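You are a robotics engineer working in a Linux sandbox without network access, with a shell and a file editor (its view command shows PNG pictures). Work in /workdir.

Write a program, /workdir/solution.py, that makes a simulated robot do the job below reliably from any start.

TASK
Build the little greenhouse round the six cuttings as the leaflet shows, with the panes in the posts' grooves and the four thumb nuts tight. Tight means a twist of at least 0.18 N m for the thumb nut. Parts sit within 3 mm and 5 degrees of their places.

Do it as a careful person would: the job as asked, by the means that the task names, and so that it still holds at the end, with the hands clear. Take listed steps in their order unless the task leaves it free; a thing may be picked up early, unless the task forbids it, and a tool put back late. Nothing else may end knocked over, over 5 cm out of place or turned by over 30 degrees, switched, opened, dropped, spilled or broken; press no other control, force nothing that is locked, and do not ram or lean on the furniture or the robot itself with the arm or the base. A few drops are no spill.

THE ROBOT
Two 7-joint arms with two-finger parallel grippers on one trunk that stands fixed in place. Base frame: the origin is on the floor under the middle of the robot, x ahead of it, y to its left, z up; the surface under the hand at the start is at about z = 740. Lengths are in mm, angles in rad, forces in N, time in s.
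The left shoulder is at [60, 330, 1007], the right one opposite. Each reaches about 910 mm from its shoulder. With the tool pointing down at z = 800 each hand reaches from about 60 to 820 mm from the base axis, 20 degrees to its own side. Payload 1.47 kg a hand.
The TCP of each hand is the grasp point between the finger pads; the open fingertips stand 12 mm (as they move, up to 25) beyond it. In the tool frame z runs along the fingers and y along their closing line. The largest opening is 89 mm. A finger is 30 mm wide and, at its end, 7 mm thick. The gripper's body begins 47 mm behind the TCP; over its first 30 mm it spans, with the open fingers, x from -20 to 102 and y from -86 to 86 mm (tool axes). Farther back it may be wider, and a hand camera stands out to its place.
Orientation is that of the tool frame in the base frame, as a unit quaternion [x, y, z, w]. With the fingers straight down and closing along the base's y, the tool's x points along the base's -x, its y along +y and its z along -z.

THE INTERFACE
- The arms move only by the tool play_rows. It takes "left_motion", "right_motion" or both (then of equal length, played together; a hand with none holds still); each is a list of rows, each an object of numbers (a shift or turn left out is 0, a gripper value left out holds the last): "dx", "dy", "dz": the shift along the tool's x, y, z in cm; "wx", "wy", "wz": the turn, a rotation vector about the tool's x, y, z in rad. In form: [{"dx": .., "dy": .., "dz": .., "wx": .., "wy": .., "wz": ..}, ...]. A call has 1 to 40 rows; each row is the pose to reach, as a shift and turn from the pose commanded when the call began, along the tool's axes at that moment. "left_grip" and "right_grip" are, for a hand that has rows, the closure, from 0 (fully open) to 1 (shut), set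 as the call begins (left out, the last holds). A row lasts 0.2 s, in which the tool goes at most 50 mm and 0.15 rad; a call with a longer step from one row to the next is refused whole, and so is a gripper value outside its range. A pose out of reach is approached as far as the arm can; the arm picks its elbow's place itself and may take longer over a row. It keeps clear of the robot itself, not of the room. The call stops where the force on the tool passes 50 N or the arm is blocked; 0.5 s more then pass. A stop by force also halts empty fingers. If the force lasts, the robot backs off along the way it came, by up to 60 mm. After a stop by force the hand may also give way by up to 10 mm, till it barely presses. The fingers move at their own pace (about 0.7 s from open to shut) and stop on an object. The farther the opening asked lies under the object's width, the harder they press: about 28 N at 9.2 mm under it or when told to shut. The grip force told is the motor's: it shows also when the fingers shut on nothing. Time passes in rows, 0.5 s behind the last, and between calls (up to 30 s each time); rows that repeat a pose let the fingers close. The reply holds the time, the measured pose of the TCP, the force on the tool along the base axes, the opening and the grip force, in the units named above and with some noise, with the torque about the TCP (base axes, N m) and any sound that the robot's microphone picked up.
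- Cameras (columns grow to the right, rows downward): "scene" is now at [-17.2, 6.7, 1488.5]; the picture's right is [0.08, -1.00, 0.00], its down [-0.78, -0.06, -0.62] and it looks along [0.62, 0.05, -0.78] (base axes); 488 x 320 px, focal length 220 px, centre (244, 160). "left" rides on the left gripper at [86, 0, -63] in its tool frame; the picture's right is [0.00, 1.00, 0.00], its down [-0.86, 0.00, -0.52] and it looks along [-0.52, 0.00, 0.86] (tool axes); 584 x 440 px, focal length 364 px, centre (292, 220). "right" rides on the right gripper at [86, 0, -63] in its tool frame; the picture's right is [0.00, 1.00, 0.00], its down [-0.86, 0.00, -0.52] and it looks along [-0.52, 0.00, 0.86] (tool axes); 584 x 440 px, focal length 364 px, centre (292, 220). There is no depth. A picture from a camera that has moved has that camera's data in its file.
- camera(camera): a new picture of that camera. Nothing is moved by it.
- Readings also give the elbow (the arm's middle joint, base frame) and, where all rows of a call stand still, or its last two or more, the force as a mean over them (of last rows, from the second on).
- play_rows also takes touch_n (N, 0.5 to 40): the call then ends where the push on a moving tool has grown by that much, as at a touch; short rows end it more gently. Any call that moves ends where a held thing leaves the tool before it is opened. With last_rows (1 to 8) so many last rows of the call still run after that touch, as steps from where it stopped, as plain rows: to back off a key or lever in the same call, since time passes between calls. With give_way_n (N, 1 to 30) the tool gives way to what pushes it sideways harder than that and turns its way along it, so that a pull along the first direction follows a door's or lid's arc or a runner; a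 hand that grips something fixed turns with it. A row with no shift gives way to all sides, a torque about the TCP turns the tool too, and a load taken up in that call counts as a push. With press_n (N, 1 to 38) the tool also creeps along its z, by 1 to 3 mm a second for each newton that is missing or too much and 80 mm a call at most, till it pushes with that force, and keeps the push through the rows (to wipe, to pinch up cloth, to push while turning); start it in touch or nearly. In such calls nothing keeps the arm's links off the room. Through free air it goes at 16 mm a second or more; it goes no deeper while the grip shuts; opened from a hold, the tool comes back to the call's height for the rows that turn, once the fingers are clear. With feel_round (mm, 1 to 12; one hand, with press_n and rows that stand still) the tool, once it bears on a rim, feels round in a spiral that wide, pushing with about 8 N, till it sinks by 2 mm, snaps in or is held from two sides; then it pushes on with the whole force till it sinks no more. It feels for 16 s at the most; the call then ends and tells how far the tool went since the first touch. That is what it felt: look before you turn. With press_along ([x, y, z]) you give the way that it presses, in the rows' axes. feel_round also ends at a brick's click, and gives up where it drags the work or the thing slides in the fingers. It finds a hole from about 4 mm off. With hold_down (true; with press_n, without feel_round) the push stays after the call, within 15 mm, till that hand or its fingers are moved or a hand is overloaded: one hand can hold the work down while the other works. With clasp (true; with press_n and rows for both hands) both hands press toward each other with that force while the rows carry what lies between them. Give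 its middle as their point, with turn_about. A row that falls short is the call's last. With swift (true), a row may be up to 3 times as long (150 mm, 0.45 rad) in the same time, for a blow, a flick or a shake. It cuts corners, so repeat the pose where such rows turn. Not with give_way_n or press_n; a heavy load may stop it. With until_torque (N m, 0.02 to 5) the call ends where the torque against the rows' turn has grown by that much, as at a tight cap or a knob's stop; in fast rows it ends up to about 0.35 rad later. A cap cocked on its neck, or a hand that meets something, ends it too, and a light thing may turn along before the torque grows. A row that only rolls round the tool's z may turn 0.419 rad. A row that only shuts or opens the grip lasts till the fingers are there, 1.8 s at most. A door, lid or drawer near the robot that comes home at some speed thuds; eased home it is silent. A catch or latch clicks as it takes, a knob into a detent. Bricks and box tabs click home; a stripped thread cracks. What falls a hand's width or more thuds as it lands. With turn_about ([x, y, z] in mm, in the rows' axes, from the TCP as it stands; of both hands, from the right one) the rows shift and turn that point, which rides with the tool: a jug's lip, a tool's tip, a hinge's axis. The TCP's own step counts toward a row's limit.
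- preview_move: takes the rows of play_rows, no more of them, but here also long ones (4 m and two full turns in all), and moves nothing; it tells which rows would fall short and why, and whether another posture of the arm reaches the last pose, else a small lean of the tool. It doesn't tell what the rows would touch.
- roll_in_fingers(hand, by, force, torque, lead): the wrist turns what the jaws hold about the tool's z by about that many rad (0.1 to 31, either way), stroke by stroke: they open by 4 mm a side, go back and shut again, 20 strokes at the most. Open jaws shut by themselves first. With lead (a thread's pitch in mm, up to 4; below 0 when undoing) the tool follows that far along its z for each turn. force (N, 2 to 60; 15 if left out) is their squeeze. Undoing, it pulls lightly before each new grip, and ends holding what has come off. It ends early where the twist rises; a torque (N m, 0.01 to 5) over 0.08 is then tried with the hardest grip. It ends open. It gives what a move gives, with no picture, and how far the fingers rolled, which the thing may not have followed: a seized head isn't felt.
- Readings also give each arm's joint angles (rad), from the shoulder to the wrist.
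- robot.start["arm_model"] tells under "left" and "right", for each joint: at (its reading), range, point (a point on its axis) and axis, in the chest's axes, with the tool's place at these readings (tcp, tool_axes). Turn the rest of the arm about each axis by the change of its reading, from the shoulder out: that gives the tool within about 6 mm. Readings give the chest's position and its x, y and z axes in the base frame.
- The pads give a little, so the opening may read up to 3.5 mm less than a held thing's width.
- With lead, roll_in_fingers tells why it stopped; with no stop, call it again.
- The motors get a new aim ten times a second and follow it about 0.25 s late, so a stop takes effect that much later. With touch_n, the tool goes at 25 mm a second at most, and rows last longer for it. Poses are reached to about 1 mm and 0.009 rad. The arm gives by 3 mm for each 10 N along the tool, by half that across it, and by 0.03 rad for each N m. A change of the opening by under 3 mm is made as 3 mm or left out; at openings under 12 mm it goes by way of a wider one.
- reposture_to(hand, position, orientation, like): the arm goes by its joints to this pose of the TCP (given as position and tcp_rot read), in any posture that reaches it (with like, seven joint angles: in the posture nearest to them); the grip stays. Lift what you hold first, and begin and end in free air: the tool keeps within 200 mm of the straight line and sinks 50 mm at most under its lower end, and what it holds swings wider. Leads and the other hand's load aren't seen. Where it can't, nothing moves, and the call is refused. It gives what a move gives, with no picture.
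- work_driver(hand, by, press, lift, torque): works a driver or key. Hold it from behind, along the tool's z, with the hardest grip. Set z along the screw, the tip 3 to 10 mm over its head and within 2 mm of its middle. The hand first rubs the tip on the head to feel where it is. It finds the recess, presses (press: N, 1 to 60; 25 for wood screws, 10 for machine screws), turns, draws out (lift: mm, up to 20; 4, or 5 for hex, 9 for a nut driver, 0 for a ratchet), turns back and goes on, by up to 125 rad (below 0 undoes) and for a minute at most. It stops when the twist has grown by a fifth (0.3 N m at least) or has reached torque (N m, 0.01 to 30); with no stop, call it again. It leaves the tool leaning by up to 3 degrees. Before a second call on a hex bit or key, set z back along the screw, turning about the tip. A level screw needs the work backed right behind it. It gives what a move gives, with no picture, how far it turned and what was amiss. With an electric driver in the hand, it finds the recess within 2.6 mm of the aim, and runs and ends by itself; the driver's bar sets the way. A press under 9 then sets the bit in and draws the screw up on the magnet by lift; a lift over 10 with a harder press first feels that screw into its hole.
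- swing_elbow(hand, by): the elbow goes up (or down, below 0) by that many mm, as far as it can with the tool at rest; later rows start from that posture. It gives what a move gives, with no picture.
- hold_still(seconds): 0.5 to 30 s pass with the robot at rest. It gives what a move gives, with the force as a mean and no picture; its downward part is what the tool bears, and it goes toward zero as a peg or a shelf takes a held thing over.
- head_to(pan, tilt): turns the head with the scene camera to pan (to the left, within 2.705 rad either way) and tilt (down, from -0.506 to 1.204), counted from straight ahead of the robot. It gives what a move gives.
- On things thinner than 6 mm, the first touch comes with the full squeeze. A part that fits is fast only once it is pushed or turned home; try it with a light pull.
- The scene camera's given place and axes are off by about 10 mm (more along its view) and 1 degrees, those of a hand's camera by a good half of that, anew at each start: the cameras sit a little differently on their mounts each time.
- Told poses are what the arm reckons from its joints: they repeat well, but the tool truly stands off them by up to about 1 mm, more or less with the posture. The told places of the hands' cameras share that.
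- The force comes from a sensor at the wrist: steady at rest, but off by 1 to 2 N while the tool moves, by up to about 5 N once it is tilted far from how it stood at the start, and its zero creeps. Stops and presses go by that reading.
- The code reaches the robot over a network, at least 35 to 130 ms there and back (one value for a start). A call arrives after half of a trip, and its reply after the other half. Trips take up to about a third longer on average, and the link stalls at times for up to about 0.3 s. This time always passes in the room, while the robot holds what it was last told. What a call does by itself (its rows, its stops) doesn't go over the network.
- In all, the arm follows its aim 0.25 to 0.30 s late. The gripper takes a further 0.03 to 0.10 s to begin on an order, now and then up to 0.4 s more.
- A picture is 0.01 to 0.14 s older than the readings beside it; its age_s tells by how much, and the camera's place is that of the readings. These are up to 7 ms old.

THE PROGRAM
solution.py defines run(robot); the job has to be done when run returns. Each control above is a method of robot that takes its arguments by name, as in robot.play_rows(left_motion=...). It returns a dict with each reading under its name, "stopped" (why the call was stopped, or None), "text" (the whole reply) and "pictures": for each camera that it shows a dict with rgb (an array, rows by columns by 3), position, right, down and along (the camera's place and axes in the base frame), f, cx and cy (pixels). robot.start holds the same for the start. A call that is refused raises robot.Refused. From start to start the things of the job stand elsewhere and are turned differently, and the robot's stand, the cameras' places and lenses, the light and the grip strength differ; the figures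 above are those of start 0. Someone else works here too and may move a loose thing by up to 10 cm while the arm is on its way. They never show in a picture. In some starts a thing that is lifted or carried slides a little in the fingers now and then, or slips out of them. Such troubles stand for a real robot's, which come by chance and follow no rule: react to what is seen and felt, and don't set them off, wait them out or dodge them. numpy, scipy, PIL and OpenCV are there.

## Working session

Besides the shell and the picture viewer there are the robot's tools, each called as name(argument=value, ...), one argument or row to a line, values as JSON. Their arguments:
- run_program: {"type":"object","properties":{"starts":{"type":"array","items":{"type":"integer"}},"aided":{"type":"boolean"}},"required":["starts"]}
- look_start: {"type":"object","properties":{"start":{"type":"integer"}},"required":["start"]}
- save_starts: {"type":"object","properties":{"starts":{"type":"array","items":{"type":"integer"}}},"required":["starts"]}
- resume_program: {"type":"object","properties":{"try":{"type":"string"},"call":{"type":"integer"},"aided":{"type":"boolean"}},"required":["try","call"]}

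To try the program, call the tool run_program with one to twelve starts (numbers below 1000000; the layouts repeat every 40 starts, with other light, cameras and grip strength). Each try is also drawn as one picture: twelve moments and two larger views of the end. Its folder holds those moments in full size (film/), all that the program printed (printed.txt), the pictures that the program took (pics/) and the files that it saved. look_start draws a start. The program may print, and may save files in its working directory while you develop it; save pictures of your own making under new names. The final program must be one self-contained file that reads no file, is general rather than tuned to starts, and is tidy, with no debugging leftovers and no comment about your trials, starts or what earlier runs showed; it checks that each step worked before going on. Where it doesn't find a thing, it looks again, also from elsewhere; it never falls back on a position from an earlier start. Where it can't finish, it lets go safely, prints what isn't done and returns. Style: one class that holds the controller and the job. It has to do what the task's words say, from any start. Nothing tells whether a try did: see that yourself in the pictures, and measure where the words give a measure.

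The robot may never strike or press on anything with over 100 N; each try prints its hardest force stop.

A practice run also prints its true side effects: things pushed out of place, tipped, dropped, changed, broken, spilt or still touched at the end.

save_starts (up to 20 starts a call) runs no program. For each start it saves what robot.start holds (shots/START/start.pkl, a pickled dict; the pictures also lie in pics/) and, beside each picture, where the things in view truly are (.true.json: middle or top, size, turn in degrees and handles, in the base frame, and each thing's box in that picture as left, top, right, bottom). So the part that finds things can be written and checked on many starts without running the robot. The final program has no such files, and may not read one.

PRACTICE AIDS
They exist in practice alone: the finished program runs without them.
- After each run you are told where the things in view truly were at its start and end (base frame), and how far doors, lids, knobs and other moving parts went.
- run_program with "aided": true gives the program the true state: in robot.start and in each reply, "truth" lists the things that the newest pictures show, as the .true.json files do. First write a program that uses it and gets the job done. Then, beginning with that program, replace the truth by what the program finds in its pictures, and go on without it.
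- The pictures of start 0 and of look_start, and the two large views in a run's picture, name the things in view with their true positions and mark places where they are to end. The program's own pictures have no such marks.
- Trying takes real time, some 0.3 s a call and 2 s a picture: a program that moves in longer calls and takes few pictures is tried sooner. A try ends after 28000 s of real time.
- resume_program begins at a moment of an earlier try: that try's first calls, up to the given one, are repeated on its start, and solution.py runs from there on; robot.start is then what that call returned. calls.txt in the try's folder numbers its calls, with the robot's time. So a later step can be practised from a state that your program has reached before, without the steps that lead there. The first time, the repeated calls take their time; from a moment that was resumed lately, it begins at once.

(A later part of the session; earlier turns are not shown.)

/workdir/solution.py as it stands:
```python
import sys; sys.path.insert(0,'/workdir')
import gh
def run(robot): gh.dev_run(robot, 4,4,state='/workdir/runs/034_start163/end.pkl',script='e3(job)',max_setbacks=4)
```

```bash
cd /workdir && awk '$1>=527 && $1<=561' runs/035*/log.txt | cut -c1-130; echo; awk '$1>=722' runs/035*/log.txt | grep -vE "  (base|groove) " | cut -c1-150
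```

```text
527 882s  shut 6.50 [-1.28 1.16 0.47] [0.0, 0.4, 4.4]
528 882s  route low 27 harm 132 [24 22 30 79 90 136 137 118 146]
531 893s  route low 6 harm 52 [156 156]
533 896s  route low 16 harm 100 [149 99 56 77 132 149]
535 901s  grip short pane 0.38 [-0. 0.19 0.] [-0.04 0. -0.02]
535 901s  end 0.884278 [2. 0. 5.5] -8.80
535 901s  route low 22 harm 112 [134 85 37 27 34 84 135 149]
537 908s  grip short pane 0.55 [-0. -0.09 -0.] [0.06 0. -0.13]
537 908s  base 0.68 [0.1 -0.19 0.08] [618.72 15.46 749.31] 0.11
537 908s  groove 0.77 [0.11 -0.04 -0.03]
537 908s  groove 0.71 [-0.72 0.03 -0.1]
537 908s  off [1.52 1.25 127.12] [0.24 -0.21 0.26]
539 910s  grip short pane 0.36 [-0. -0.02 -0.] [0.02 0. -0.09]
539 910s  base 0.69 [-0.15 0. -0.11] [618.57 15.46 749.2] 0.10
539 910s  groove 0.79 [0.1 -0. -0.01]
539 910s  groove 0.71 [-0.65 0.06 -0.09]
539 910s  off [-0.24 0.02 103.94] [0.22 -0.19 0.37]
541 914s  enter None 9.07 [0.1, -0.4, -0.7] [0.05, 0.01, 0.01]
542 916s  touched touch@5 79.55 [-0.1, -0.3, 0.3]
543 918s  press 0 0 79.84 [0.6 1.3 0.3] [-0.4, -0.7, 1.7]
544 919s  touched touch@4 79.05 [-0.3, -0.5, 1.4]
545 921s  press 0 0 79.54 [0.1 1. 0.5] [-0.2, -0.5, 2.3]
546 921s  grip short pane 0.48 [0. 0.11 0.] [-0.07 -0. 0.12]
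547 926s  press 2 0 78.94 [-0.3 0.1 -0.6] [0.1, -0.5, 2.2]
548 928s  touched touch@4 77.19 [-0.4, -0.2, 0.3]
549 929s  press 0 0 76.40 [0.1 -0.8 -0.8] [-0.5, -0.3, 1.9]
550 934s  press 0 1.50 76.59 [0.1 0.2 0.2] [-0.2, -0.3, 1.8]
551 936s  touched touch@4 74.46 [-1.1, -0.2, 1.4]
552 938s  press 0 0 74.18 [-0.1 -0.2 -0.3] [-0.4, -0.1, 1.9]
553 943s  press 1 0.50 74.27 [0.5 0.2 0.1] [-0.4, -0.5, 1.9]
554 944s  touched touch@4 71.96 [-1.3, -0.5, 1.2]
555 946s  press 0 0 71.59 [-0.1 -0.4 -0.4] [-1.1, -0.4, 2.9]
556 951s  press 0 2.50 70.85 [0.1 0.5 -0.7] [-0.9, -0.2, 1.8]
557 952s  touched touch@4 69.04 [-0.9, -0.1, 1.7]
558 954s  press 0 0 68.96 [-0.1 0.1 -0.1] [-0.7, -0.1, 1.9]
559 959s  press 3 0 68.18 [0.4 -0.2 -0.8] [0.1, -0.4, 2.5]
560 961s  touched touch@4 64.46 [-1.1, -0.4, 1.4]
561 962s  press 0 0 64.46 [0.7 0.2 0.] [-1.9, -0.6, 2.0]
561 962s SETBACK a short pane does not go home
561 962s  route low 20 harm 98 [107 116 116 117 88 48 19]

722 1275s  measure long pane 0.54 0.47 [-0.35 0.16 -0.15] err [0. 4.2 -0.5] yaw 0 tilt 0/0
724 1278s  shut 7.60 [1.15 -0.2 0.06] [-3.6, -0.8, 0.1]
725 1278s  route low 38 harm 88 [54 34 42 40 34 35 39 22 77 131 136 140 149]
731 1293s  grip long pane 0.56 [-0. -0.15 -0.] [-0.25 -0. 0.02]
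731 1293s  off [0.33 -0.45 126.18] [-0.33 -0.15 0.09]
733 1294s  grip long pane 0.70 [-0. -0.12 -0.] [-0.4 -0. 0.06]
733 1294s  off [0.45 -0.77 104.92] [-0.24 0.16 -0.49]
735 1297s  enter touch@4 -6.67 [0.2, -1.0, -0.9] [-0.03, 0.05, 0.03]
739 1300s  grip long pane 0.54 [-0. -0.13 -0.] [-0.4 -0. 0.11]
739 1300s  off [-0.11 -2.09 126.47] [-0.66 0.06 -0.1]
741 1302s  grip long pane 0.65 [-0. -0.14 -0.] [-0.06 -0. 0.05]
741 1302s  off [-0.22 -0.61 103.64] [-0.24 -0.03 0.29]
743 1306s  enter None 7.48 [0.2, -2.0, 1.2] [0.22, 0.05, 0.02]
744 1308s  touched touch@6 73.34 [0.8, -1.4, -1.4]
745 1310s  press 0 0 71.62 [1.1 -0.5 -2.2] [0.5, -2.6, 1.3]
746 1312s  touched touch@5 65.84 [0.1, -1.8, -1.3]
747 1314s  press 0 0 65.81 [0.8 0.2 -0.2] [-0.1, -1.2, 2.6]
748 1314s  grip long pane 0.48 [0. -0.43 0.] [0.5 -0. -0.4]
749 1319s  press 2 0 65.26 [-0.2 -0.1 -0.5] [0.4, -2.2, 2.2]
750 1320s  touched touch@5 63.05 [0.0, -3.1, 0.3]
751 1322s  press 0 0 63.37 [0.1 0.4 0.4] [0.1, -2.7, 1.8]
752 1327s  press 0 1.50 63.15 [-0.2 0. -0.4] [0.2, -2.9, 2.5]
753 1329s  touched touch@5 60.48 [1.1, -1.6, -0.3]
754 1330s  press 0 0 61.04 [-0.8 0.2 0.8] [1.1, -2.7, 1.8]
755 1335s  press 1 0.50 61.52 [-0.1 0.2 0.5] [0.5, -2.5, 1.1]
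756 1337s  touched touch@4 60.93 [0.2, -3.1, 0.4]
757 1339s  press 0 0 61.13 [-0.1 0.1 0.3] [-0.1, -3.0, 2.3]
758 1344s  press 0 2.50 61.67 [-0.9 0.6 0.3] [-0.2, -2.8, 1.9]
759 1345s  touched touch@4 60.84 [0.7, -0.8, 0.2]
760 1347s  press 0 0 60.96 [-0.7 0.4 0.3] [0.8, -2.7, 2.2]
761 1352s  press 3 0 60.93 [0. 0.2 0.3] [1.0, -2.4, 2.4]
762 1353s  touched touch@4 59.89 [0.6, -3.1, 0.4]
763 1355s  press 0 0 59.94 [-0.6 0.1 0.3] [0.7, -3.1, 2.5]
763 1355s SETBACK a long pane does not go home
763 1355s  route low 34 harm 104 [129 140 139 138 135 59 17 18 19 26 33 32]
767 1368s  grip long pane 0.25 [0. -0.32 -0.] [0.03 -0. -0.11]
767 1368s  off [-0.41 1.37 31.34] [0.09 0.04 -0.32]
769 1370s  parked 20.01
771 1371s  grip long pane 0.29 [-0. 0.17 -0.] [-0.18 0. 0.21]
771 1371s  off [-0.23 -0.57 23.61] [-0.11 -0.04 0.23]
773 1376s  parked -2.49
780 1390s move long pane right seat lean -10 6.16 4.00 [81.49 -300.51 -0.61] 0.00 [75. 0.57 21.39]
785 1399s  measure long pane 0.41 0.47 [-1.28 0.41 -0.63] err [-0.3 11.2 -0.6] yaw -0 tilt 1/2
788 1403s  measure long pane 0.58 0.75 [0.77 -5.65 -0.06] err [0.1 5.6 -0.7] yaw -0 tilt 1/2
790 1406s  shut 2.90 [-5.42 0.23 -0.27] [1.1, -0.1, -0.5]
791 1406s  route low 35 harm 99 [38 29 23 18 17 16 17 56 134 139 134 149]
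797 1420s  grip long pane 0.67 [-0. -0.05 0.] [0.08 -0. -0.04]
797 1420s  off [0.21 0.21 126.18] [0.13 0.11 0.1]
799 1421s  grip long pane 0.71 [-0. 0.01 0.] [0.04 -0. -0.]
799 1421s  off [0.96 0.29 104.73] [0.18 0.1 0.12]
801 1422s  grip long pane 0.68 [-0. 0.01 0.] [0.01 -0. 0.01]
801 1422s  off [-0.19 -0.06 103.4] [0.17 0.08 0.12]
803 1426s  enter touch@9 -0.50 [0.7, -1.2, -0.4] [-0.03, 0.05, -0.02]
807 1429s  grip long pane 0.72 [-0. 0.01 0.] [0.01 -0. 0.01]
807 1429s  off [0.12 0.33 127.4] [0.21 0.25 -0.37]
809 1433s  enter touch@5 -6.78 [0.7, -1.1, -0.8] [0.01, 0.08, -0.01]
813 1436s  grip long pane 0.63 [-0. -0.03 -0.] [-0.03 -0. 0.]
813 1436s  off [0.66 0.07 126.99] [0.12 -0.23 0.19]
815 1441s  enter None 8.07 [0.5, -1.5, 1.1] [0.25, 0.09, 0.03]
816 1443s  touched touch@7 69.21 [0.4, -1.0, -1.3]
817 1445s  press 0 0 66.15 [0.5 0.7 -4.4] [0.6, -0.9, 2.0]
818 1449s  touched touch@17 16.30 [0.8, 0.6, -1.2]
819 1450s  press 0 0 14.73 [0.4 0.9 -1.9] [0.6, 2.4, 1.9]
820 1450s  grip long pane 0.08 [-0. 0.05 -0.] [0.03 -0. -0.]
821 1456s  press 2 0 14.35 [0. 0.1 -0.6] [1.3, 3.0, 1.3]
822 1457s  touched touch@5 12.47 [0.4, 1.9, 0.1]
823 1459s  press 0 0 12.48 [0.6 -0.1 0.] [0.5, 2.7, 1.9]
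824 1464s  press 0 1.50 11.48 [-0.3 0.7 -1.2] [1.4, 3.3, 1.1]
825 1465s  touched None 0.54 [0.0, 3.1, 3.8]
826 1467s  press 0 0 0.20 [0. 0. -0.1] [0.2, 3.5, 2.0]
829 1471s  confirm long pane 0.66 [-0. 0.09 -0.21] [-0.62 -0.18 1.2] err far
829 1471s == stage 4 done; cpu 38
```

```bash
cd /workdir && wc -l src/*.py && cat build.sh mk.sh && cat src/a_geo.py src/b_parts.py
```

```text
   248 src/a_geo.py
   315 src/b_parts.py
   487 src/c_sight.py
  1112 src/e_job.py
   182 src/z_dev.py
  2344 total
#!/bin/bash
cd /workdir; cat src/[a-z]_*.py > gh.py
cat src/[a-y]_*.py | grep -v '#D$' > final.py
#!/bin/bash
# mk.sh "args to dev_run"
cd /workdir; ./build.sh
cat > solution.py <<EOF2
import sys; sys.path.insert(0,'/workdir')
import gh
def run(robot): gh.dev_run(robot, $1)
EOF2
"""Builds the little greenhouse round the six cuttings, in the leaflet's order.

Poses are 4x4 matrices in the robot's base frame; lengths are in mm and angles in degrees.
Every part has its origin in the middle of its underside, with z up.
"""
import itertools
from types import SimpleNamespace

import cv2
import numpy as np
from numpy.linalg import inv, norm
from scipy.optimize import least_squares
from scipy.spatial.transform import Rotation


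# ---------------------------------------------------------------- poses

def at(x=0.0, y=0.0, z=0.0):
    T = np.eye(4)
    T[:3, 3] = x, y, z
    return T


def step(shift, turn):
    """The pose of a shift and a rotation vector in rad."""
    T = at(*shift)
    T[:3, :3] = cv2.Rodrigues(np.array(turn, float))[0]
    return T


def rot(axis, angle):
    return step((0, 0, 0), np.radians(angle) * np.eye(3)['xyz'.index(axis)])


def turn_of(T):
    return Rotation.from_matrix(T[:3, :3]).as_rotvec()


def carry(T, points):
    return np.asarray(points, float) @ T[:3, :3].T + T[:3, 3]


def unit(v):
    return v / np.maximum(norm(v, axis=-1, keepdims=True), 1e-9)


def dot(a, b):
    return (a * b).sum(-1)


def bearing(v):
    return np.degrees(np.arctan2(v[1], v[0]))


def wrap(angle, period=360.0):
    return (angle + period / 2) % period - period / 2


def tilt_of(T):
    return np.degrees(np.arccos(np.clip(T[2, 2], -1, 1)))


def apart(A, B):
    return norm(A[:3, 3] - B[:3, 3])


def swing_twist(T):
    """Splits an orientation into a level rotation vector (rad) that follows a turn about z."""
    z = T[:3, 2]
    swing = unit(np.array([-z[1], z[0], 0.0])) * np.radians(tilt_of(T))
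    return swing, bearing((step((0, 0, 0), -swing) @ T)[:, 0])


def about(point, T):
    """The motion T made about a point instead of the origin."""
    return at(*point) @ T @ at(*np.negative(point))


def levelled(T, z):
    """The upright pose at height z that is nearest to T."""
    return at(T[0, 3], T[1, 3], z) @ rot('z', swing_twist(T)[1])


# ---------------------------------------------------------------- solids, as sets of boxes

def solid(*spans):
    """Boxes from (x0, x1, y0, y1, z0, z1); each has the rows middle, three axes, half sizes."""
    spans = np.array(spans, float).reshape(-1, 3, 2)
    boxes = np.tile(np.eye(5, 3, -1), (len(spans), 1, 1))
    boxes[:, 0] = spans.mean(2)
    boxes[:, 4] = abs(spans[..., 1] - spans[..., 0]) / 2
    return boxes


def block(hx, hy, z0, z1, x=0.0, y=0.0):
    return x - hx, x + hx, y - hy, y + hy, z0, z1


def moved(T, boxes):
    """The boxes carried by one pose, or by each of a stack of poses."""
    T = np.reshape(T, (-1, 4, 4))
    out = np.tile(boxes, (len(T), 1, 1, 1))
    out[:, :, :4] = np.einsum('nij,mkj->nmki', T[:, :3, :3], boxes[:, :4])
    out[:, :, 0] += T[:, None, :3, 3]
    return out.reshape(-1, 5, 3)


def joined(*solids):
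    return np.concatenate([solid(), *solids])


def extents(boxes):
    return np.einsum('nki,nk->ni', abs(boxes[:, 1:4]), boxes[:, 4])


def gaps(first, second, enough=30.0):
    """How far each box of the first solid is from the second, up to enough; below 0 where they overlap."""
    least = np.full(len(first), float(enough))
    spare = abs(first[:, None, 0] - second[:, 0]) - extents(first)[:, None] - extents(second)
    i, j = np.nonzero(spare.max(2) < enough)
    if len(i):
        a, b = first[i], second[j]
        crossed = np.cross(a[:, 1:4, None], b[:, None, 1:4]).reshape(-1, 9, 3)
        axes = unit(np.concatenate([a[:, 1:4], b[:, 1:4], crossed], 1))
        spread = sum(dot(abs(axes @ s[:, 1:4].transpose(0, 2, 1)), s[:, None, 4]) for s in (a, b))
        between = abs(dot(axes, (a[:, 0] - b[:, 0])[:, None])) - spread
        np.minimum.at(least, i, np.where(norm(axes, axis=2) > 0.5, between, -np.inf).max(1))
    return least


def gap(first, second, enough=30.0):
    return gaps(first, second, enough).min()


def shrunk(boxes, by):
    return np.concatenate([boxes[:, :4], np.maximum(boxes[:, 4:] - by, 0)], 1)


def hidden(eye, points, boxes, swell):
    """Which points lie behind the swollen boxes as seen from the eye."""
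    start = np.einsum('mki,mi->mk', boxes[:, 1:4], eye - boxes[:, 0])
    way = np.einsum('mki,ni->nmk', boxes[:, 1:4], points - eye) + 1e-9
    half = np.maximum(boxes[:, 4] + swell, 0.1)
    a, b = (-half - start) / way, (half - start) / way
    enter, leave = np.minimum(a, b).max(2), np.maximum(a, b).min(2)
    return ((enter < leave) & (enter < 1) & (leave > 0)).any(1)


# ---------------------------------------------------------------- the robot

SIDES = {'left': 1, 'right': -1}
SHOULDERS = {hand: np.array([60.0, 330.0 * side, 1007.0]) for hand, side in SIDES.items()}
UPPER_ARM, FOREARM, FOREARM_KINK = 297.7, 351.2, np.radians(12.75)
WRIST_OFFSET, WRIST_TO_TCP = 76.0, 247.0
OPEN = 88.7
DOWN = np.diag([1.0, -1.0, -1.0, 1.0])       # fingers down, with the hand's camera on the far side
SLANT = 31.15
LENS = at(86.2, 0, -63.3) @ rot('y', -SLANT) @ rot('z', 90)       # a hand's camera in the tool's frame
REST_POSTURE = np.radians([-30, -32, 0, 127, 0, 84, -32]).tolist()
NADIR = rot('z', -90) @ DOWN                 # a camera that looks down, with the far side on top


def fingertip(opening):
    """How far the fingers end beyond the TCP."""
    return np.interp(opening, [0, 13, 27, 45, 67, OPEN], [24.5, 25.3, 25.0, 23.6, 19.7, 12.3])


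def fingers(opening):
    tip, y = fingertip(opening), opening / 2
    marks, thick = np.maximum(tip - np.array([0, 13.5, 42, 51, 55, 61, 67, 80]), -50), (7, 12.5, 15.5, 19, 25, 32, 42)
    return solid(*[(-15, 15, side * y, side * (y + thick[k]), marks[k + 1], marks[k])
                   for side in (1, -1) for k in range(7)])


def gripper(opening):
    return joined(fingers(opening), solid(
        block(16, 58 + 28 * opening / OPEN, -115, -47), block(27, 52, -80, -47),
        block(37, 52, -150, -80), block(50, 54, -290, -150),
        (-60, -30, -20, 20, -120, -80), (73, 105, -17, 17, -90, -48), (30, 90, -12, 12, -150, -85)))


def arm_state(hand, poses):
    """Spare reach, wrist bend (below 0 if flipped) and wrist roll of an arm with its elbow up."""
    poses = np.reshape(poses, (-1, 4, 4))
    z = poses[:, :3, 2]
    flange = poses[:, :3, 3] - WRIST_TO_TCP * z - SHOULDERS[hand]
    outward = unit(flange - dot(flange, z)[:, None] * z)
    spare = UPPER_ARM + FOREARM - norm(flange - WRIST_OFFSET * outward, axis=1)
    for _ in range(3):
        wrist = flange - WRIST_OFFSET * outward
        span, line = norm(wrist, axis=1, keepdims=True), unit(wrist)
        up = unit([0, 0, 1] - line[:, 2:] * line)
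        cosine = (FOREARM ** 2 + span ** 2 - UPPER_ARM ** 2) / (2 * FOREARM * span)
        dip = np.arccos(np.clip(cosine, -1, 1)) + FOREARM_KINK
        forearm = line * np.cos(dip) - up * np.sin(dip)
        outward = unit(forearm - dot(forearm, z)[:, None] * z)
    inside = -up * np.cos(dip) - line * np.sin(dip)
    bend = np.degrees(np.arccos(dot(forearm, z)))
    bend[dot(inside, z) < -0.25 * np.sin(np.radians(bend))] *= -1
    roll = np.degrees(np.arctan2(dot(np.cross(poses[:, :3, 0], outward), z), dot(poses[:, :3, 0], outward)))
    return spare, bend, roll


def strain(hand, poses):
    """How awkward each pose is for the arm; infinite at or near a joint's limit."""
    spare, bend, roll = arm_state(hand, poses)
    within = (spare > 5) & (spare < 450) & (bend > 22) & (bend < 158) & (abs(roll) < 145)
    lean = np.degrees(np.arccos(np.clip(-np.reshape(poses, (-1, 16))[:, 10], -1, 1)))
    cramped = np.maximum(0, np.maximum(35 - spare, (spare - 340) / 2))
    return np.where(within, (cramped / 30) ** 2 + (roll / 120) ** 4 + (lean / 25) ** 2, np.inf)


def reaches(hand, poses):
    return bool(np.isfinite(strain(hand, poses)).all())


def glide(hand, A, B, stride, turn, roll):
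    """Poses from A to B: straight, and turning the way round that keeps the wrist in its range."""
    swings, headings = [], []
    for T, near in ((A, roll), (B, None)):
        swing, heading = swing_twist(T @ DOWN)
        near = arm_state(hand, T)[2][0] if near is None else near
        near += bearing(T[:3, 3] - SHOULDERS[hand])
        swings.append(swing)
        headings.append(near + wrap(heading - near))
    angle = np.hypot(np.degrees(norm(swings[1] - swings[0])), headings[1] - headings[0])
    count = max(1, int(np.ceil(max(apart(A, B) / stride, angle / turn))))
    return np.array([step(A[:3, 3] * (1 - t) + B[:3, 3] * t, swings[0] * (1 - t) + swings[1] * t)
                     @ rot('z', headings[0] * (1 - t) + headings[1] * t) @ DOWN
                     for t in np.arange(1, count + 1) / count])


def raised(hand, T, height, lean, inward=0.0, aside=0.0):
    """The pose raised to a height, and leant or drawn in as far as the arm needs to reach it."""
    toward = unit((SHOULDERS[hand] - T[:3, 3]) * (1, 1, 0))
    across = np.cross(UP, toward)
    T = at(*(inward * toward + aside * across + max(0, height - T[2, 3]) * UP)) @ T
    for _ in range(12):
        if arm_state(hand, T)[0][0] < 8:
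            T = (about(T[:3, 3], step((0, 0, 0), 0.04 * across)) if lean else at(*(8 * toward))) @ T
    return T


def bottoms(poses, boxes):
    """The height of the solid's lowest point in each pose."""
    boxes = moved(poses, boxes)
    return (boxes[:, 0, 2] - extents(boxes)[:, 2]).reshape(len(poses), -1).min(1)


# ---------------------------------------------------------------- the parts

BOARD_Z, TABLE_Z = 749.0, 740.0
BOARD_CHROMA = (-0.13, -0.06)
LEAFLET_LEAN, LEAFLET_HEIGHT = 20.0, 235.0
UP = np.array([0.0, 0.0, 1.0])
CORNERS = [(75, 103), (75, -103), (-75, 103), (-75, -103)]
POCKETS = [(x, y) for x in (31, -31) for y in (0, 58, -58)]
POT_HEIGHT, HOLDER_TOP = 40.0, 22.0
POCKET_FLOOR, POST_FLOOR, BASE_TOP, WALL_TOP, ROD_TIP = 14.0, 17.0, 22.0, 117.0, 138.0


def furniture(low, high):
    """The board between two corners and the table, with room left for whatever stands beside the board."""
    beside = [(low[0], high[0], rim + way * far, rim + way * 500, TABLE_Z, TABLE_Z + height)
              for way, rim in ((-1, low[1]), (1, high[1])) for far, height in ((58, 9), (98, 61), (122, 101))]
    return solid((low[0], high[0], low[1], high[1], 0, BOARD_Z), (low[0] - 20, 1500, -1500, 1500, 0, TABLE_Z), *beside)


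def edge(a, b, face, other, radius=0.0, spacing=4.0):
    """Samples of a straight edge: point, direction, its two faces' normals, radius if round, and a mark."""
    a, b = np.array(a, float), np.array(b, float)
    count = max(1, round(norm(b - a) / spacing))
    t = (np.arange(count)[:, None] + 0.5) / count
    return np.c_[a + (b - a) * t, np.tile([*unit(b - a), *face, *other, radius, 0], (count, 1))]


def vivid(*edges):
    """Marks edges whose part is brighter or redder than what lies beside it."""
    return np.c_[np.vstack(edges)[:, :13], np.ones(sum(map(len, edges)))]


def carried(T, edges):
    """The edges of a part that has the pose T."""
    ways = (edges[:, 3:12].reshape(-1, 3, 3) @ T[:3, :3].T).reshape(-1, 9)
    return np.c_[carry(T, edges[:, :3]), ways, edges[:, 12:]]


def outline(corners, z, face=UP, spacing=4.0, flare=0.0):
    """The edges round a level face; corners run anticlockwise round a solid, clockwise round a hole."""
    rows = []
    for (xa, ya), (xb, yb) in zip(corners, np.roll(corners, -1, 0)):
        wall = unit(np.array([yb - ya, xa - xb, 0.0])) - flare * UP
        rows.append(edge((xa, ya, z), (xb, yb, z), face, wall, spacing=spacing))
    return np.vstack(rows)


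def oblong(hx, hy, x=0.0, y=0.0):
    return np.array([(-hx, -hy), (hx, -hy), (hx, hy), (-hx, hy)]) + (x, y)


def ring(radius, count, x=0.0, y=0.0):
    """A polygon whose sides touch the circle."""
    angle = np.arange(count) * 2 * np.pi / count
    return np.c_[np.cos(angle), np.sin(angle)] * radius / np.cos(np.pi / count) + (x, y)


def flanks(a, b, radius, spacing, face=(0, 0, 0), other=(0, 0, 0)):
    """Both outlines of a round bar from a to b."""
    return np.vstack([edge(a, b, face, other, side * radius, spacing) for side in (1, -1)])


def uprights(hx, hy, z0, z1, spacing):
    return np.vstack([edge((sx * hx, sy * hy, z0), (sx * hx, sy * hy, z1), (sx, 0, 0), (0, sy, 0), spacing=spacing)
                      for sx in (1, -1) for sy in (1, -1)])


def frame(hx, hy, top, spacing):
    """All twelve edges of a box."""
    return np.vstack([outline(oblong(hx, hy), top, UP, spacing), outline(oblong(hx, hy), 0, -UP, spacing),
                      uprights(hx, hy, 0, top, spacing)])


def skin(corners, profile, pieces=1):
    """Patches (middle, outward area) of the surface that an outline sweeps along a profile of (scale, z)."""
    corners = np.vstack([np.linspace(a, b, pieces, endpoint=False) for a, b in zip(corners, np.roll(corners, -1, 0))])
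    grid = np.array([np.c_[scale * corners, np.full(len(corners), z)] for scale, z in profile])
    a, b, c, d = grid[:-1], np.roll(grid[:-1], -1, 1), np.roll(grid[1:], -1, 1), grid[1:]
    return np.concatenate([(a + b + c + d) / 4, np.cross(c - a, d - b) / 2], 2).reshape(-1, 6)


def base_edges():
    rows = [outline(oblong(96, 124), BASE_TOP, spacing=5)]
    rows += [outline(oblong(20.4, 20.4, x, y)[::-1], BASE_TOP, spacing=8) for x, y in POCKETS]
    for x, y in CORNERS:
        rows.append(outline(oblong(12.7, 12.7, x, y)[::-1], BASE_TOP, spacing=8))
        rows.append(flanks((x, y, BASE_TOP + 10), (x, y, ROD_TIP - 2), 3.0, 8))
    return np.vstack(rows)


def post_edges():
    top = [(-12, -12), (12, -12), (12, -2.4), (6.5, -2.4), (6.5, 2.4), (12, 2.4), (12, 12),
           (2.4, 12), (2.4, 6.5), (-2.4, 6.5), (-2.4, 12), (-12, 12)]
    rows = [vivid(outline(top, 100, spacing=2.5), outline(ring(3.75, 10)[::-1], 100)),
            outline(oblong(12, 12), 0, -UP), uprights(12, 12, 2, 98, 8)]
    for lip in (2.4, -2.4):
        rows.append(edge((12, lip, 2), (12, lip, 98), (1, 0, 0), (1, 0, 0), spacing=12))
        rows.append(edge((lip, 12, 2), (lip, 12, 98), (0, 1, 0), (0, 1, 0), spacing=12))
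    return np.vstack(rows)


def rounded(half, corner):
    """A square with rounded corners and sides that bulge a little."""
    side = half - 0.25
    points = np.outer(1j ** np.arange(4), [half, side + (half - corner) * 1j, (side - 0.29 * corner) * (1 + 1j),
                                           half - corner + side * 1j]).ravel()
    return np.c_[points.real, points.imag]


def pot_edges():
    rim = rounded(23.1, 5.5)
    inner = outline(0.93 * rim[::-1], POT_HEIGHT)
    inner[:, 9:12] = UP + 1e-3 * inner[:, 9:12]
    rows = [outline(rim, POT_HEIGHT), inner, outline(rounded(17.5, 3.7), 0, -UP, flare=0.12)]
    for x, y in itertools.product((1, -1), repeat=2):
        rows.append(flanks((13.9 * x, 13.9 * y, 3), (17.7 * x, 17.7 * y, 34), 3.7, 4, (x, 0, -0.12), (0, y, -0.12)))
    return vivid(*rows)


def pot_skins():
    rim = 23 * np.array([(1, -0.88), (1, 0), (1, 0.88), (0.88, 1), (0, 1), (-0.88, 1)])
    rim = np.vstack([rim, -rim])
    wall = [(0, 0), (0.4, 0), (0.65, 0), (0.76, 0), (0.79, 5), (0.84, 15), (0.9, 26), (0.95, 36), (1, 40), (0.91, 40)]
    return {'clay': skin(rim, wall, 2), 'soil': skin(rim, [(0.91, 40), (0.75, 40), (0.45, 40), (0, 40)], 2)}


def pane_edges(half):
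    return vivid(*[edge((2 - half, side * 1.5, 94), (half - 2, side * 1.5, 94), UP, (0, side, 0), spacing=6)
                   for side in (1, -1)], uprights(half, 1.5, 4, 90, 6))


def holder_edges(half):
    """The two pairs of blocks between which a pane stands on the board."""
    return vivid(*[outline(oblong(8, 4, x * half, y), HOLDER_TOP, spacing=3) for x in (2 / 3, -2 / 3) for y in (6, -6)])


def brink_edges():
    """The board's front side, with the origin on its upper edge."""
    return np.vstack([edge((0, -430, z), (0, 430, z), face, (-1, 0, 0), spacing=8) for z, face in ((0, UP), (TABLE_Z - BOARD_Z, -UP))])


def rod_edges():
    """The end of a rod that stands out of the roof, with the origin at its tip."""
    return np.vstack([flanks((0, 0, -11), (0, 0, -1), 3.0, 1.0), outline(ring(3.0, 12), 0)])


def roof_edges():
    rows = [outline(oblong(90, 118), 10, spacing=6), outline(oblong(34, 8), 32, spacing=5)]
    rows += [outline(oblong(60, 38.2, 0, y)[::-1], 10, spacing=7) for y in (49, -49)]
    rows += [outline(ring(4.1, 10, x, y)[::-1], 10) for x, y in CORNERS]
    return np.vstack(rows)


def nut_edges():
    return np.vstack([outline(ring(13.2, 24), 13), vivid(outline(ring(3.1, 10)[::-1], 13)),
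                      outline(ring(13.2, 24), 3, -UP), flanks((0, 0, 3), (0, 0, 13), 13.2, 3.5)])


def finger_edges():
    """The outlines of the open fingers, in the tool's frame."""
    rows = []
    for side in (1, -1):
        pad, back = side * OPEN / 2, side * (OPEN / 2 + 7.7)
        rows += [edge((-10, pad, 10.7), (11, pad, 10.7), (0, -side, 0), UP, spacing=2),
                 edge((-14.4, pad, 7), (-14.4, pad, -7), (0, -side, 0), (-1, 0, 0), spacing=1.5),
                 edge((15, back, -3), (15, back, 9), (1, 0, 0), (0, side, 0), spacing=1.5),
                 edge((15, pad + 3 * side, 10.7), (15, pad + 6 * side, 10.7), (1, 0, 0), UP, spacing=0.75)]
    return np.vstack(rows)


def grip(point, side, lean, width, cost=0.0, depth=12.0, shift=0.0, skew=np.eye(4)):
    """A way to hold a part: the tool turned to a side and leaning, its tips a depth beyond the point.

    The tool may come at the part askew, and the closing pads then turn it square.
    """
    tool = at(*point) @ rot('z', side) @ rot('y', -lean) @ DOWN @ at(x=shift, z=depth - fingertip(width))
    return SimpleNamespace(tool=about(point, skew) @ tool, in_hand=inv(tool), width=width, lean=lean, cost=cost,
                           square=np.allclose(skew, np.eye(4)))


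def pot_grips():
    sides, top = range(0, 360, 90), (0, 0, POT_HEIGHT)
    square = itertools.product(sides, range(-80, 81, 5), (18, 9))
    askew = itertools.product(sides, range(0, 66, 5), (0, 12, -12, 22, -22, 30, -30),
                              ((11, 0), (11, 12), (11, -12), (7, 6), (7, -6)))
    return ([grip(top, side, lean, 46.0, (18 - depth) / 10, depth) for side, lean, depth in square]
            + [grip(top, side, lean, 46.0, 12.5 - depth + (turn / 12) ** 2 + abs(shift) / 6, depth, shift, rot('z', turn))
               for side, lean, turn, (depth, shift) in askew if turn or shift])


def post_grips():
    return [grip((0, 0, 76), side, lean, 24.0, (12 - depth) / 6, depth) for side in range(0, 360, 90)
            for lean in range(-90, 91, 5) for depth in ((12, 4, -1) if abs(lean) > 35 else (12,))]


def sees_end(half, in_hand):
    """Whether the hand's camera sees the face of one end of a pane that is held so."""
    side = np.sign(in_hand[0, 0])
    to_camera = inv(LENS) @ in_hand
    end = carry(to_camera, [(side * half, 0, 0), (side * half, 0, 94)])
    return (end[:, 1] > -0.5 * end[:, 2]).all() and side * inv(to_camera)[0, 3] > half + 12


def pane_grips(half):
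    grips = []
    for side, lean, slant in itertools.product((0, 180), range(-10, 41, 5), (0, 5, -5, 10, -10, 16, -16, 21, -21)):
        depth = 20 if abs(slant) <= 5 else 14 if abs(slant) <= 10 else 9
        for offset in range(-30, int(half) - 15, 10):
            point = (offset * (1 - side / 90), 0, 94 + 12 - depth)
            grips.append(grip(point, side, lean, 3.0, (slant / 5) ** 2 + (offset / 35) ** 2, skew=rot('x', slant)))
    rims = ([at(x, 0, 94) for x in np.linspace(16 - half, half - 16, 7)]
            + [at(end * half, 0, z) @ rot('y', 90 * end) for end in (1, -1) for z in (25, 50, 75)])
    for rim, side, lean, slant in itertools.product(rims, (0, 180), range(-45, 46, 15), range(-45, 46, 15)):
        way = grip((0, 0, 0), side, lean, 3.0, 10 + (slant / 15) ** 2, 13 - abs(slant) / 7.5, skew=rot('x', slant))
        way.tool, way.in_hand = rim @ way.tool, way.in_hand @ inv(rim)
        grips.append(way)
    for way in grips:
        way.cost += 0 if sees_end(half, way.in_hand) else 8
    return grips


def roof_grips():
    return [grip((0, 0, 25 + 15 * np.sin(np.radians(abs(lean)))), side, lean, *((16.0, 0.0), (68.0, 1.0))[side // 90 % 2])
            for side in range(0, 360, 90) for lean in range(-30, 31, 5)]


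def nut_grips():
    holds = [(6, 0), (6, 7), (6, -7), (3, 0), (3, 7), (3, -7)]
    return [grip((0, 0, 8), side, lean, 26.5, abs(lean) / 10 + abs(shift) / 7 + (6 - depth) / 3, depth, shift)
            for side in range(0, 360, 15) for lean in (0, 5, 10, 15, 20, 30, 45, -10, -20, -30, -45)
            for depth, shift in holds + [(0, 0), (0, 7), (0, -7), (3, 11), (3, -11)] * (abs(lean) > 20)]


def righted(sort, T):
    """Of the two poses of a part that is alike at both ends, the one with its top up or toward the robot."""
    flipped = T @ about(sort.top / 2 * UP, rot('x', 180))
    return flipped if sort is not ROOF and 3 * T[2, 2] - T[0, 2] < 0 else T


def middle_of(sort, T):
    return carry(T, sort.top / 2 * UP)


def laid_flat(sort, T):
    """The pose in which a pane that slopes a little lies flat on the board."""
    middle, turn = middle_of(sort, T), Rotation.align_vectors([UP], [T[:3, 1] * np.sign(T[2, 1])])[0].as_rotvec()
    return at(z=BOARD_Z + 1.5 - middle[2]) @ about(middle, step((0, 0, 0), turn)) @ T


def kind(name, top, edges, boxes, **more):
    """A sort of part with its top face's height, its edges and its solid; also

    seats: where its sort belongs on the base; turns: those that leave it the same;
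    entry and above: how far over its seat it may first touch, and is clear of its neighbours;
    signs, enough: the edges by which it is found on the board, and the support that they need;
    colour, skins: its colour as a whole and patch by patch; grips: the ways to hold it;
    play: how far it may shift and turn in the fingers, as far as its edges tell, along and about the tool's axes;
    fallen: the edges that show when it has fallen over; wire: a few of them; spines: its long edges and their halves;
    stands: tilts, each with a cost, from which it falls upright; lying: its pose on one side.
    """
    usual = dict(colour=None, signs=edges, fallen=edges, enough=0.45, hover=4, stands=[], play=(1.5, 0.5, 4, 0.7, 5, 0.7))
    return SimpleNamespace(name=name, top=top, edges=edges, solid=solid(*boxes), **{**usual, **more})


def pane_kind(name, half, seats):
    return kind(name, 94, pane_edges(half), [block(half, 1.5, 0, 94)], seats=seats, turns=(0, 180), entry=95, above=127,
                hover=9, enough=0.3, signs=np.vstack([pane_edges(half), holder_edges(half)]), grips=pane_grips(half),
                play=(0.01, 0.5, 0.01, 0.5, 0.01, 0.5), fallen=vivid(frame(half, 1.5, 94, 6)), wire=frame(half, 0.01, 94, 26),
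                spines=[(at(), half), (at(half, 0, 47) @ rot('y', 90), 47)])


BASE = kind('base', BASE_TOP, base_edges(),
            [block(96, 124, 0, BASE_TOP)] + [block(3, 3, BASE_TOP, ROD_TIP, x, y) for x, y in CORNERS])
POT = kind('cutting', POT_HEIGHT, pot_edges(),
           [block(19.8, 19.8, 0, 20), block(23, 23, 20, POT_HEIGHT), block(13, 13, POT_HEIGHT, 84)],
           seats=[at(x, y, POCKET_FLOOR) for x, y in POCKETS], turns=range(0, 360, 90),
           entry=BASE_TOP - POCKET_FLOOR, above=60, grips=pot_grips(), enough=0.36,
           colour='pot', skins=pot_skins(),
           play=(1.5, 0.5, 4, 4, 5, 3), lying=at(-35, 0, 17.4) @ rot('y', 82.5),
           stands=[(about((17, 0, 0), rot('y', 10)) @ rot('z', side), 2) for side in range(0, 360, 90)])
POST = kind('post', 100, post_edges(), [block(12, 12, 0, 100)],
            seats=[at(x, y, POST_FLOOR) @ rot('z', turn) for (x, y), turn in zip(CORNERS, (180, 90, -90, 0))],
            turns=(0,), entry=ROD_TIP - POST_FLOOR, above=ROD_TIP - POST_FLOOR + 14, grips=post_grips(),
            lying=at(-50, 0, 12) @ rot('y', 90), wire=frame(12, 12, 100, 14), spines=[(at(12, 12, 50) @ rot('y', 90), 50)])
SHORT_PANE = pane_kind('short pane', 67.5, [at(0, y, BASE_TOP) for y in (103, -103)])
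LONG_PANE = pane_kind('long pane', 95.5, [at(x, 0, BASE_TOP) @ rot('z', 90) for x in (75, -75)])
ROOF = kind('roof', 10, roof_edges(), [block(90, 118, 0, 10), block(34, 8, 10, 32)], seats=[at(z=WALL_TOP)],
            turns=(0, 180), entry=ROD_TIP - WALL_TOP, above=ROD_TIP - WALL_TOP + 14, grips=roof_grips(),
            play=(2, 0.5, 3, 2, 4, 1), wire=roof_edges()[::6],
            spines=[(at(90, 0, 10) @ rot('z', 90), 118), (at(0, 118, 10), 90)])
NUT = kind('thumb nut', 13, nut_edges(), [block(12.5, 12.5, 0, 13)],
           seats=[at(x, y, WALL_TOP + 10) for x, y in CORNERS], turns=range(0, 360, 15), entry=11, above=26,
           grips=nut_grips(), play=(0.3, 0.3, 3, 0.3, 2, 0.3), colour='brass',
           stands=[(about((13.2, 0, 0), rot('y', tilt)) @ at(z=-2) @ rot('z', side), tilt / 10)
                   for side in range(0, 360, 15) for tilt in (20, 35)],
           skins={'brass': skin(ring(13.2, 20), [(0.2, 0), (0.5, 0), (0.5, 3), (0.8, 3), (1, 3), (1, 6), (1, 10),
                                                 (1, 13), (0.8, 13), (0.5, 13), (0.2, 13)])})
PANES = (SHORT_PANE, LONG_PANE)
STEPS = (POT, POST, SHORT_PANE, LONG_PANE, ROOF, NUT)
ROD_EDGES, FINGER_EDGES = rod_edges(), finger_edges()
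RIB_GRIPS = [grip((x, y, POCKET_FLOOR + 2 + 15 * np.sin(np.radians(lean))), side + turn, lean, width, cost, 0)
             for places, side, width, cost in (([(0, 0), (0, 58), (0, -58)], 90, 21.2, 0),
                                               (list(itertools.product((31, -31), (29, -29))), 0, 17.2, 1))
             for x, y in places for turn in (0, 180) for lean in (0, 5)]
HANDLE_GRIPS = [grip((0, 0, WALL_TOP + 25 + 15 * np.sin(np.radians(abs(lean)))), side, lean, 16.0)
                for side in (0, 180) for lean in range(-35, 36, 5)]
BACK_OFF, LIFT, RELEASE, OVERHANG = 55.0, 32.0, 5.5, 39.0
NUT_TORQUE = 0.28
PATIENCE = 10
ENTERED = {'cutting': 4.5, 'post': 6.0, 'short pane': 8.0, 'long pane': 8.0, 'roof': 6.0, 'thumb nut': 0.0}
ROUND = [(1, 0), (1, 1), (0, 1), (-1, 1), (-1, 0), (-1, -1), (0, -1), (1, -1), (1, 0), (0, 0), (0, 0)]
FLOORS = (0, 22, 44, 66, 96, 127)
JIGGLES = [(0, 0), (0, 0), (2, 0), (0, 1.5), (1, 0.5), (0, 2.5), (3, 0)]
PROBES = [(0, 0), (0, 0), (1, 0), (-1, 0), (0, 1), (0, -1), (2, 0), (-2, 0), (1, 1), (-1, -1), (1, -1), (-1, 1)]
```

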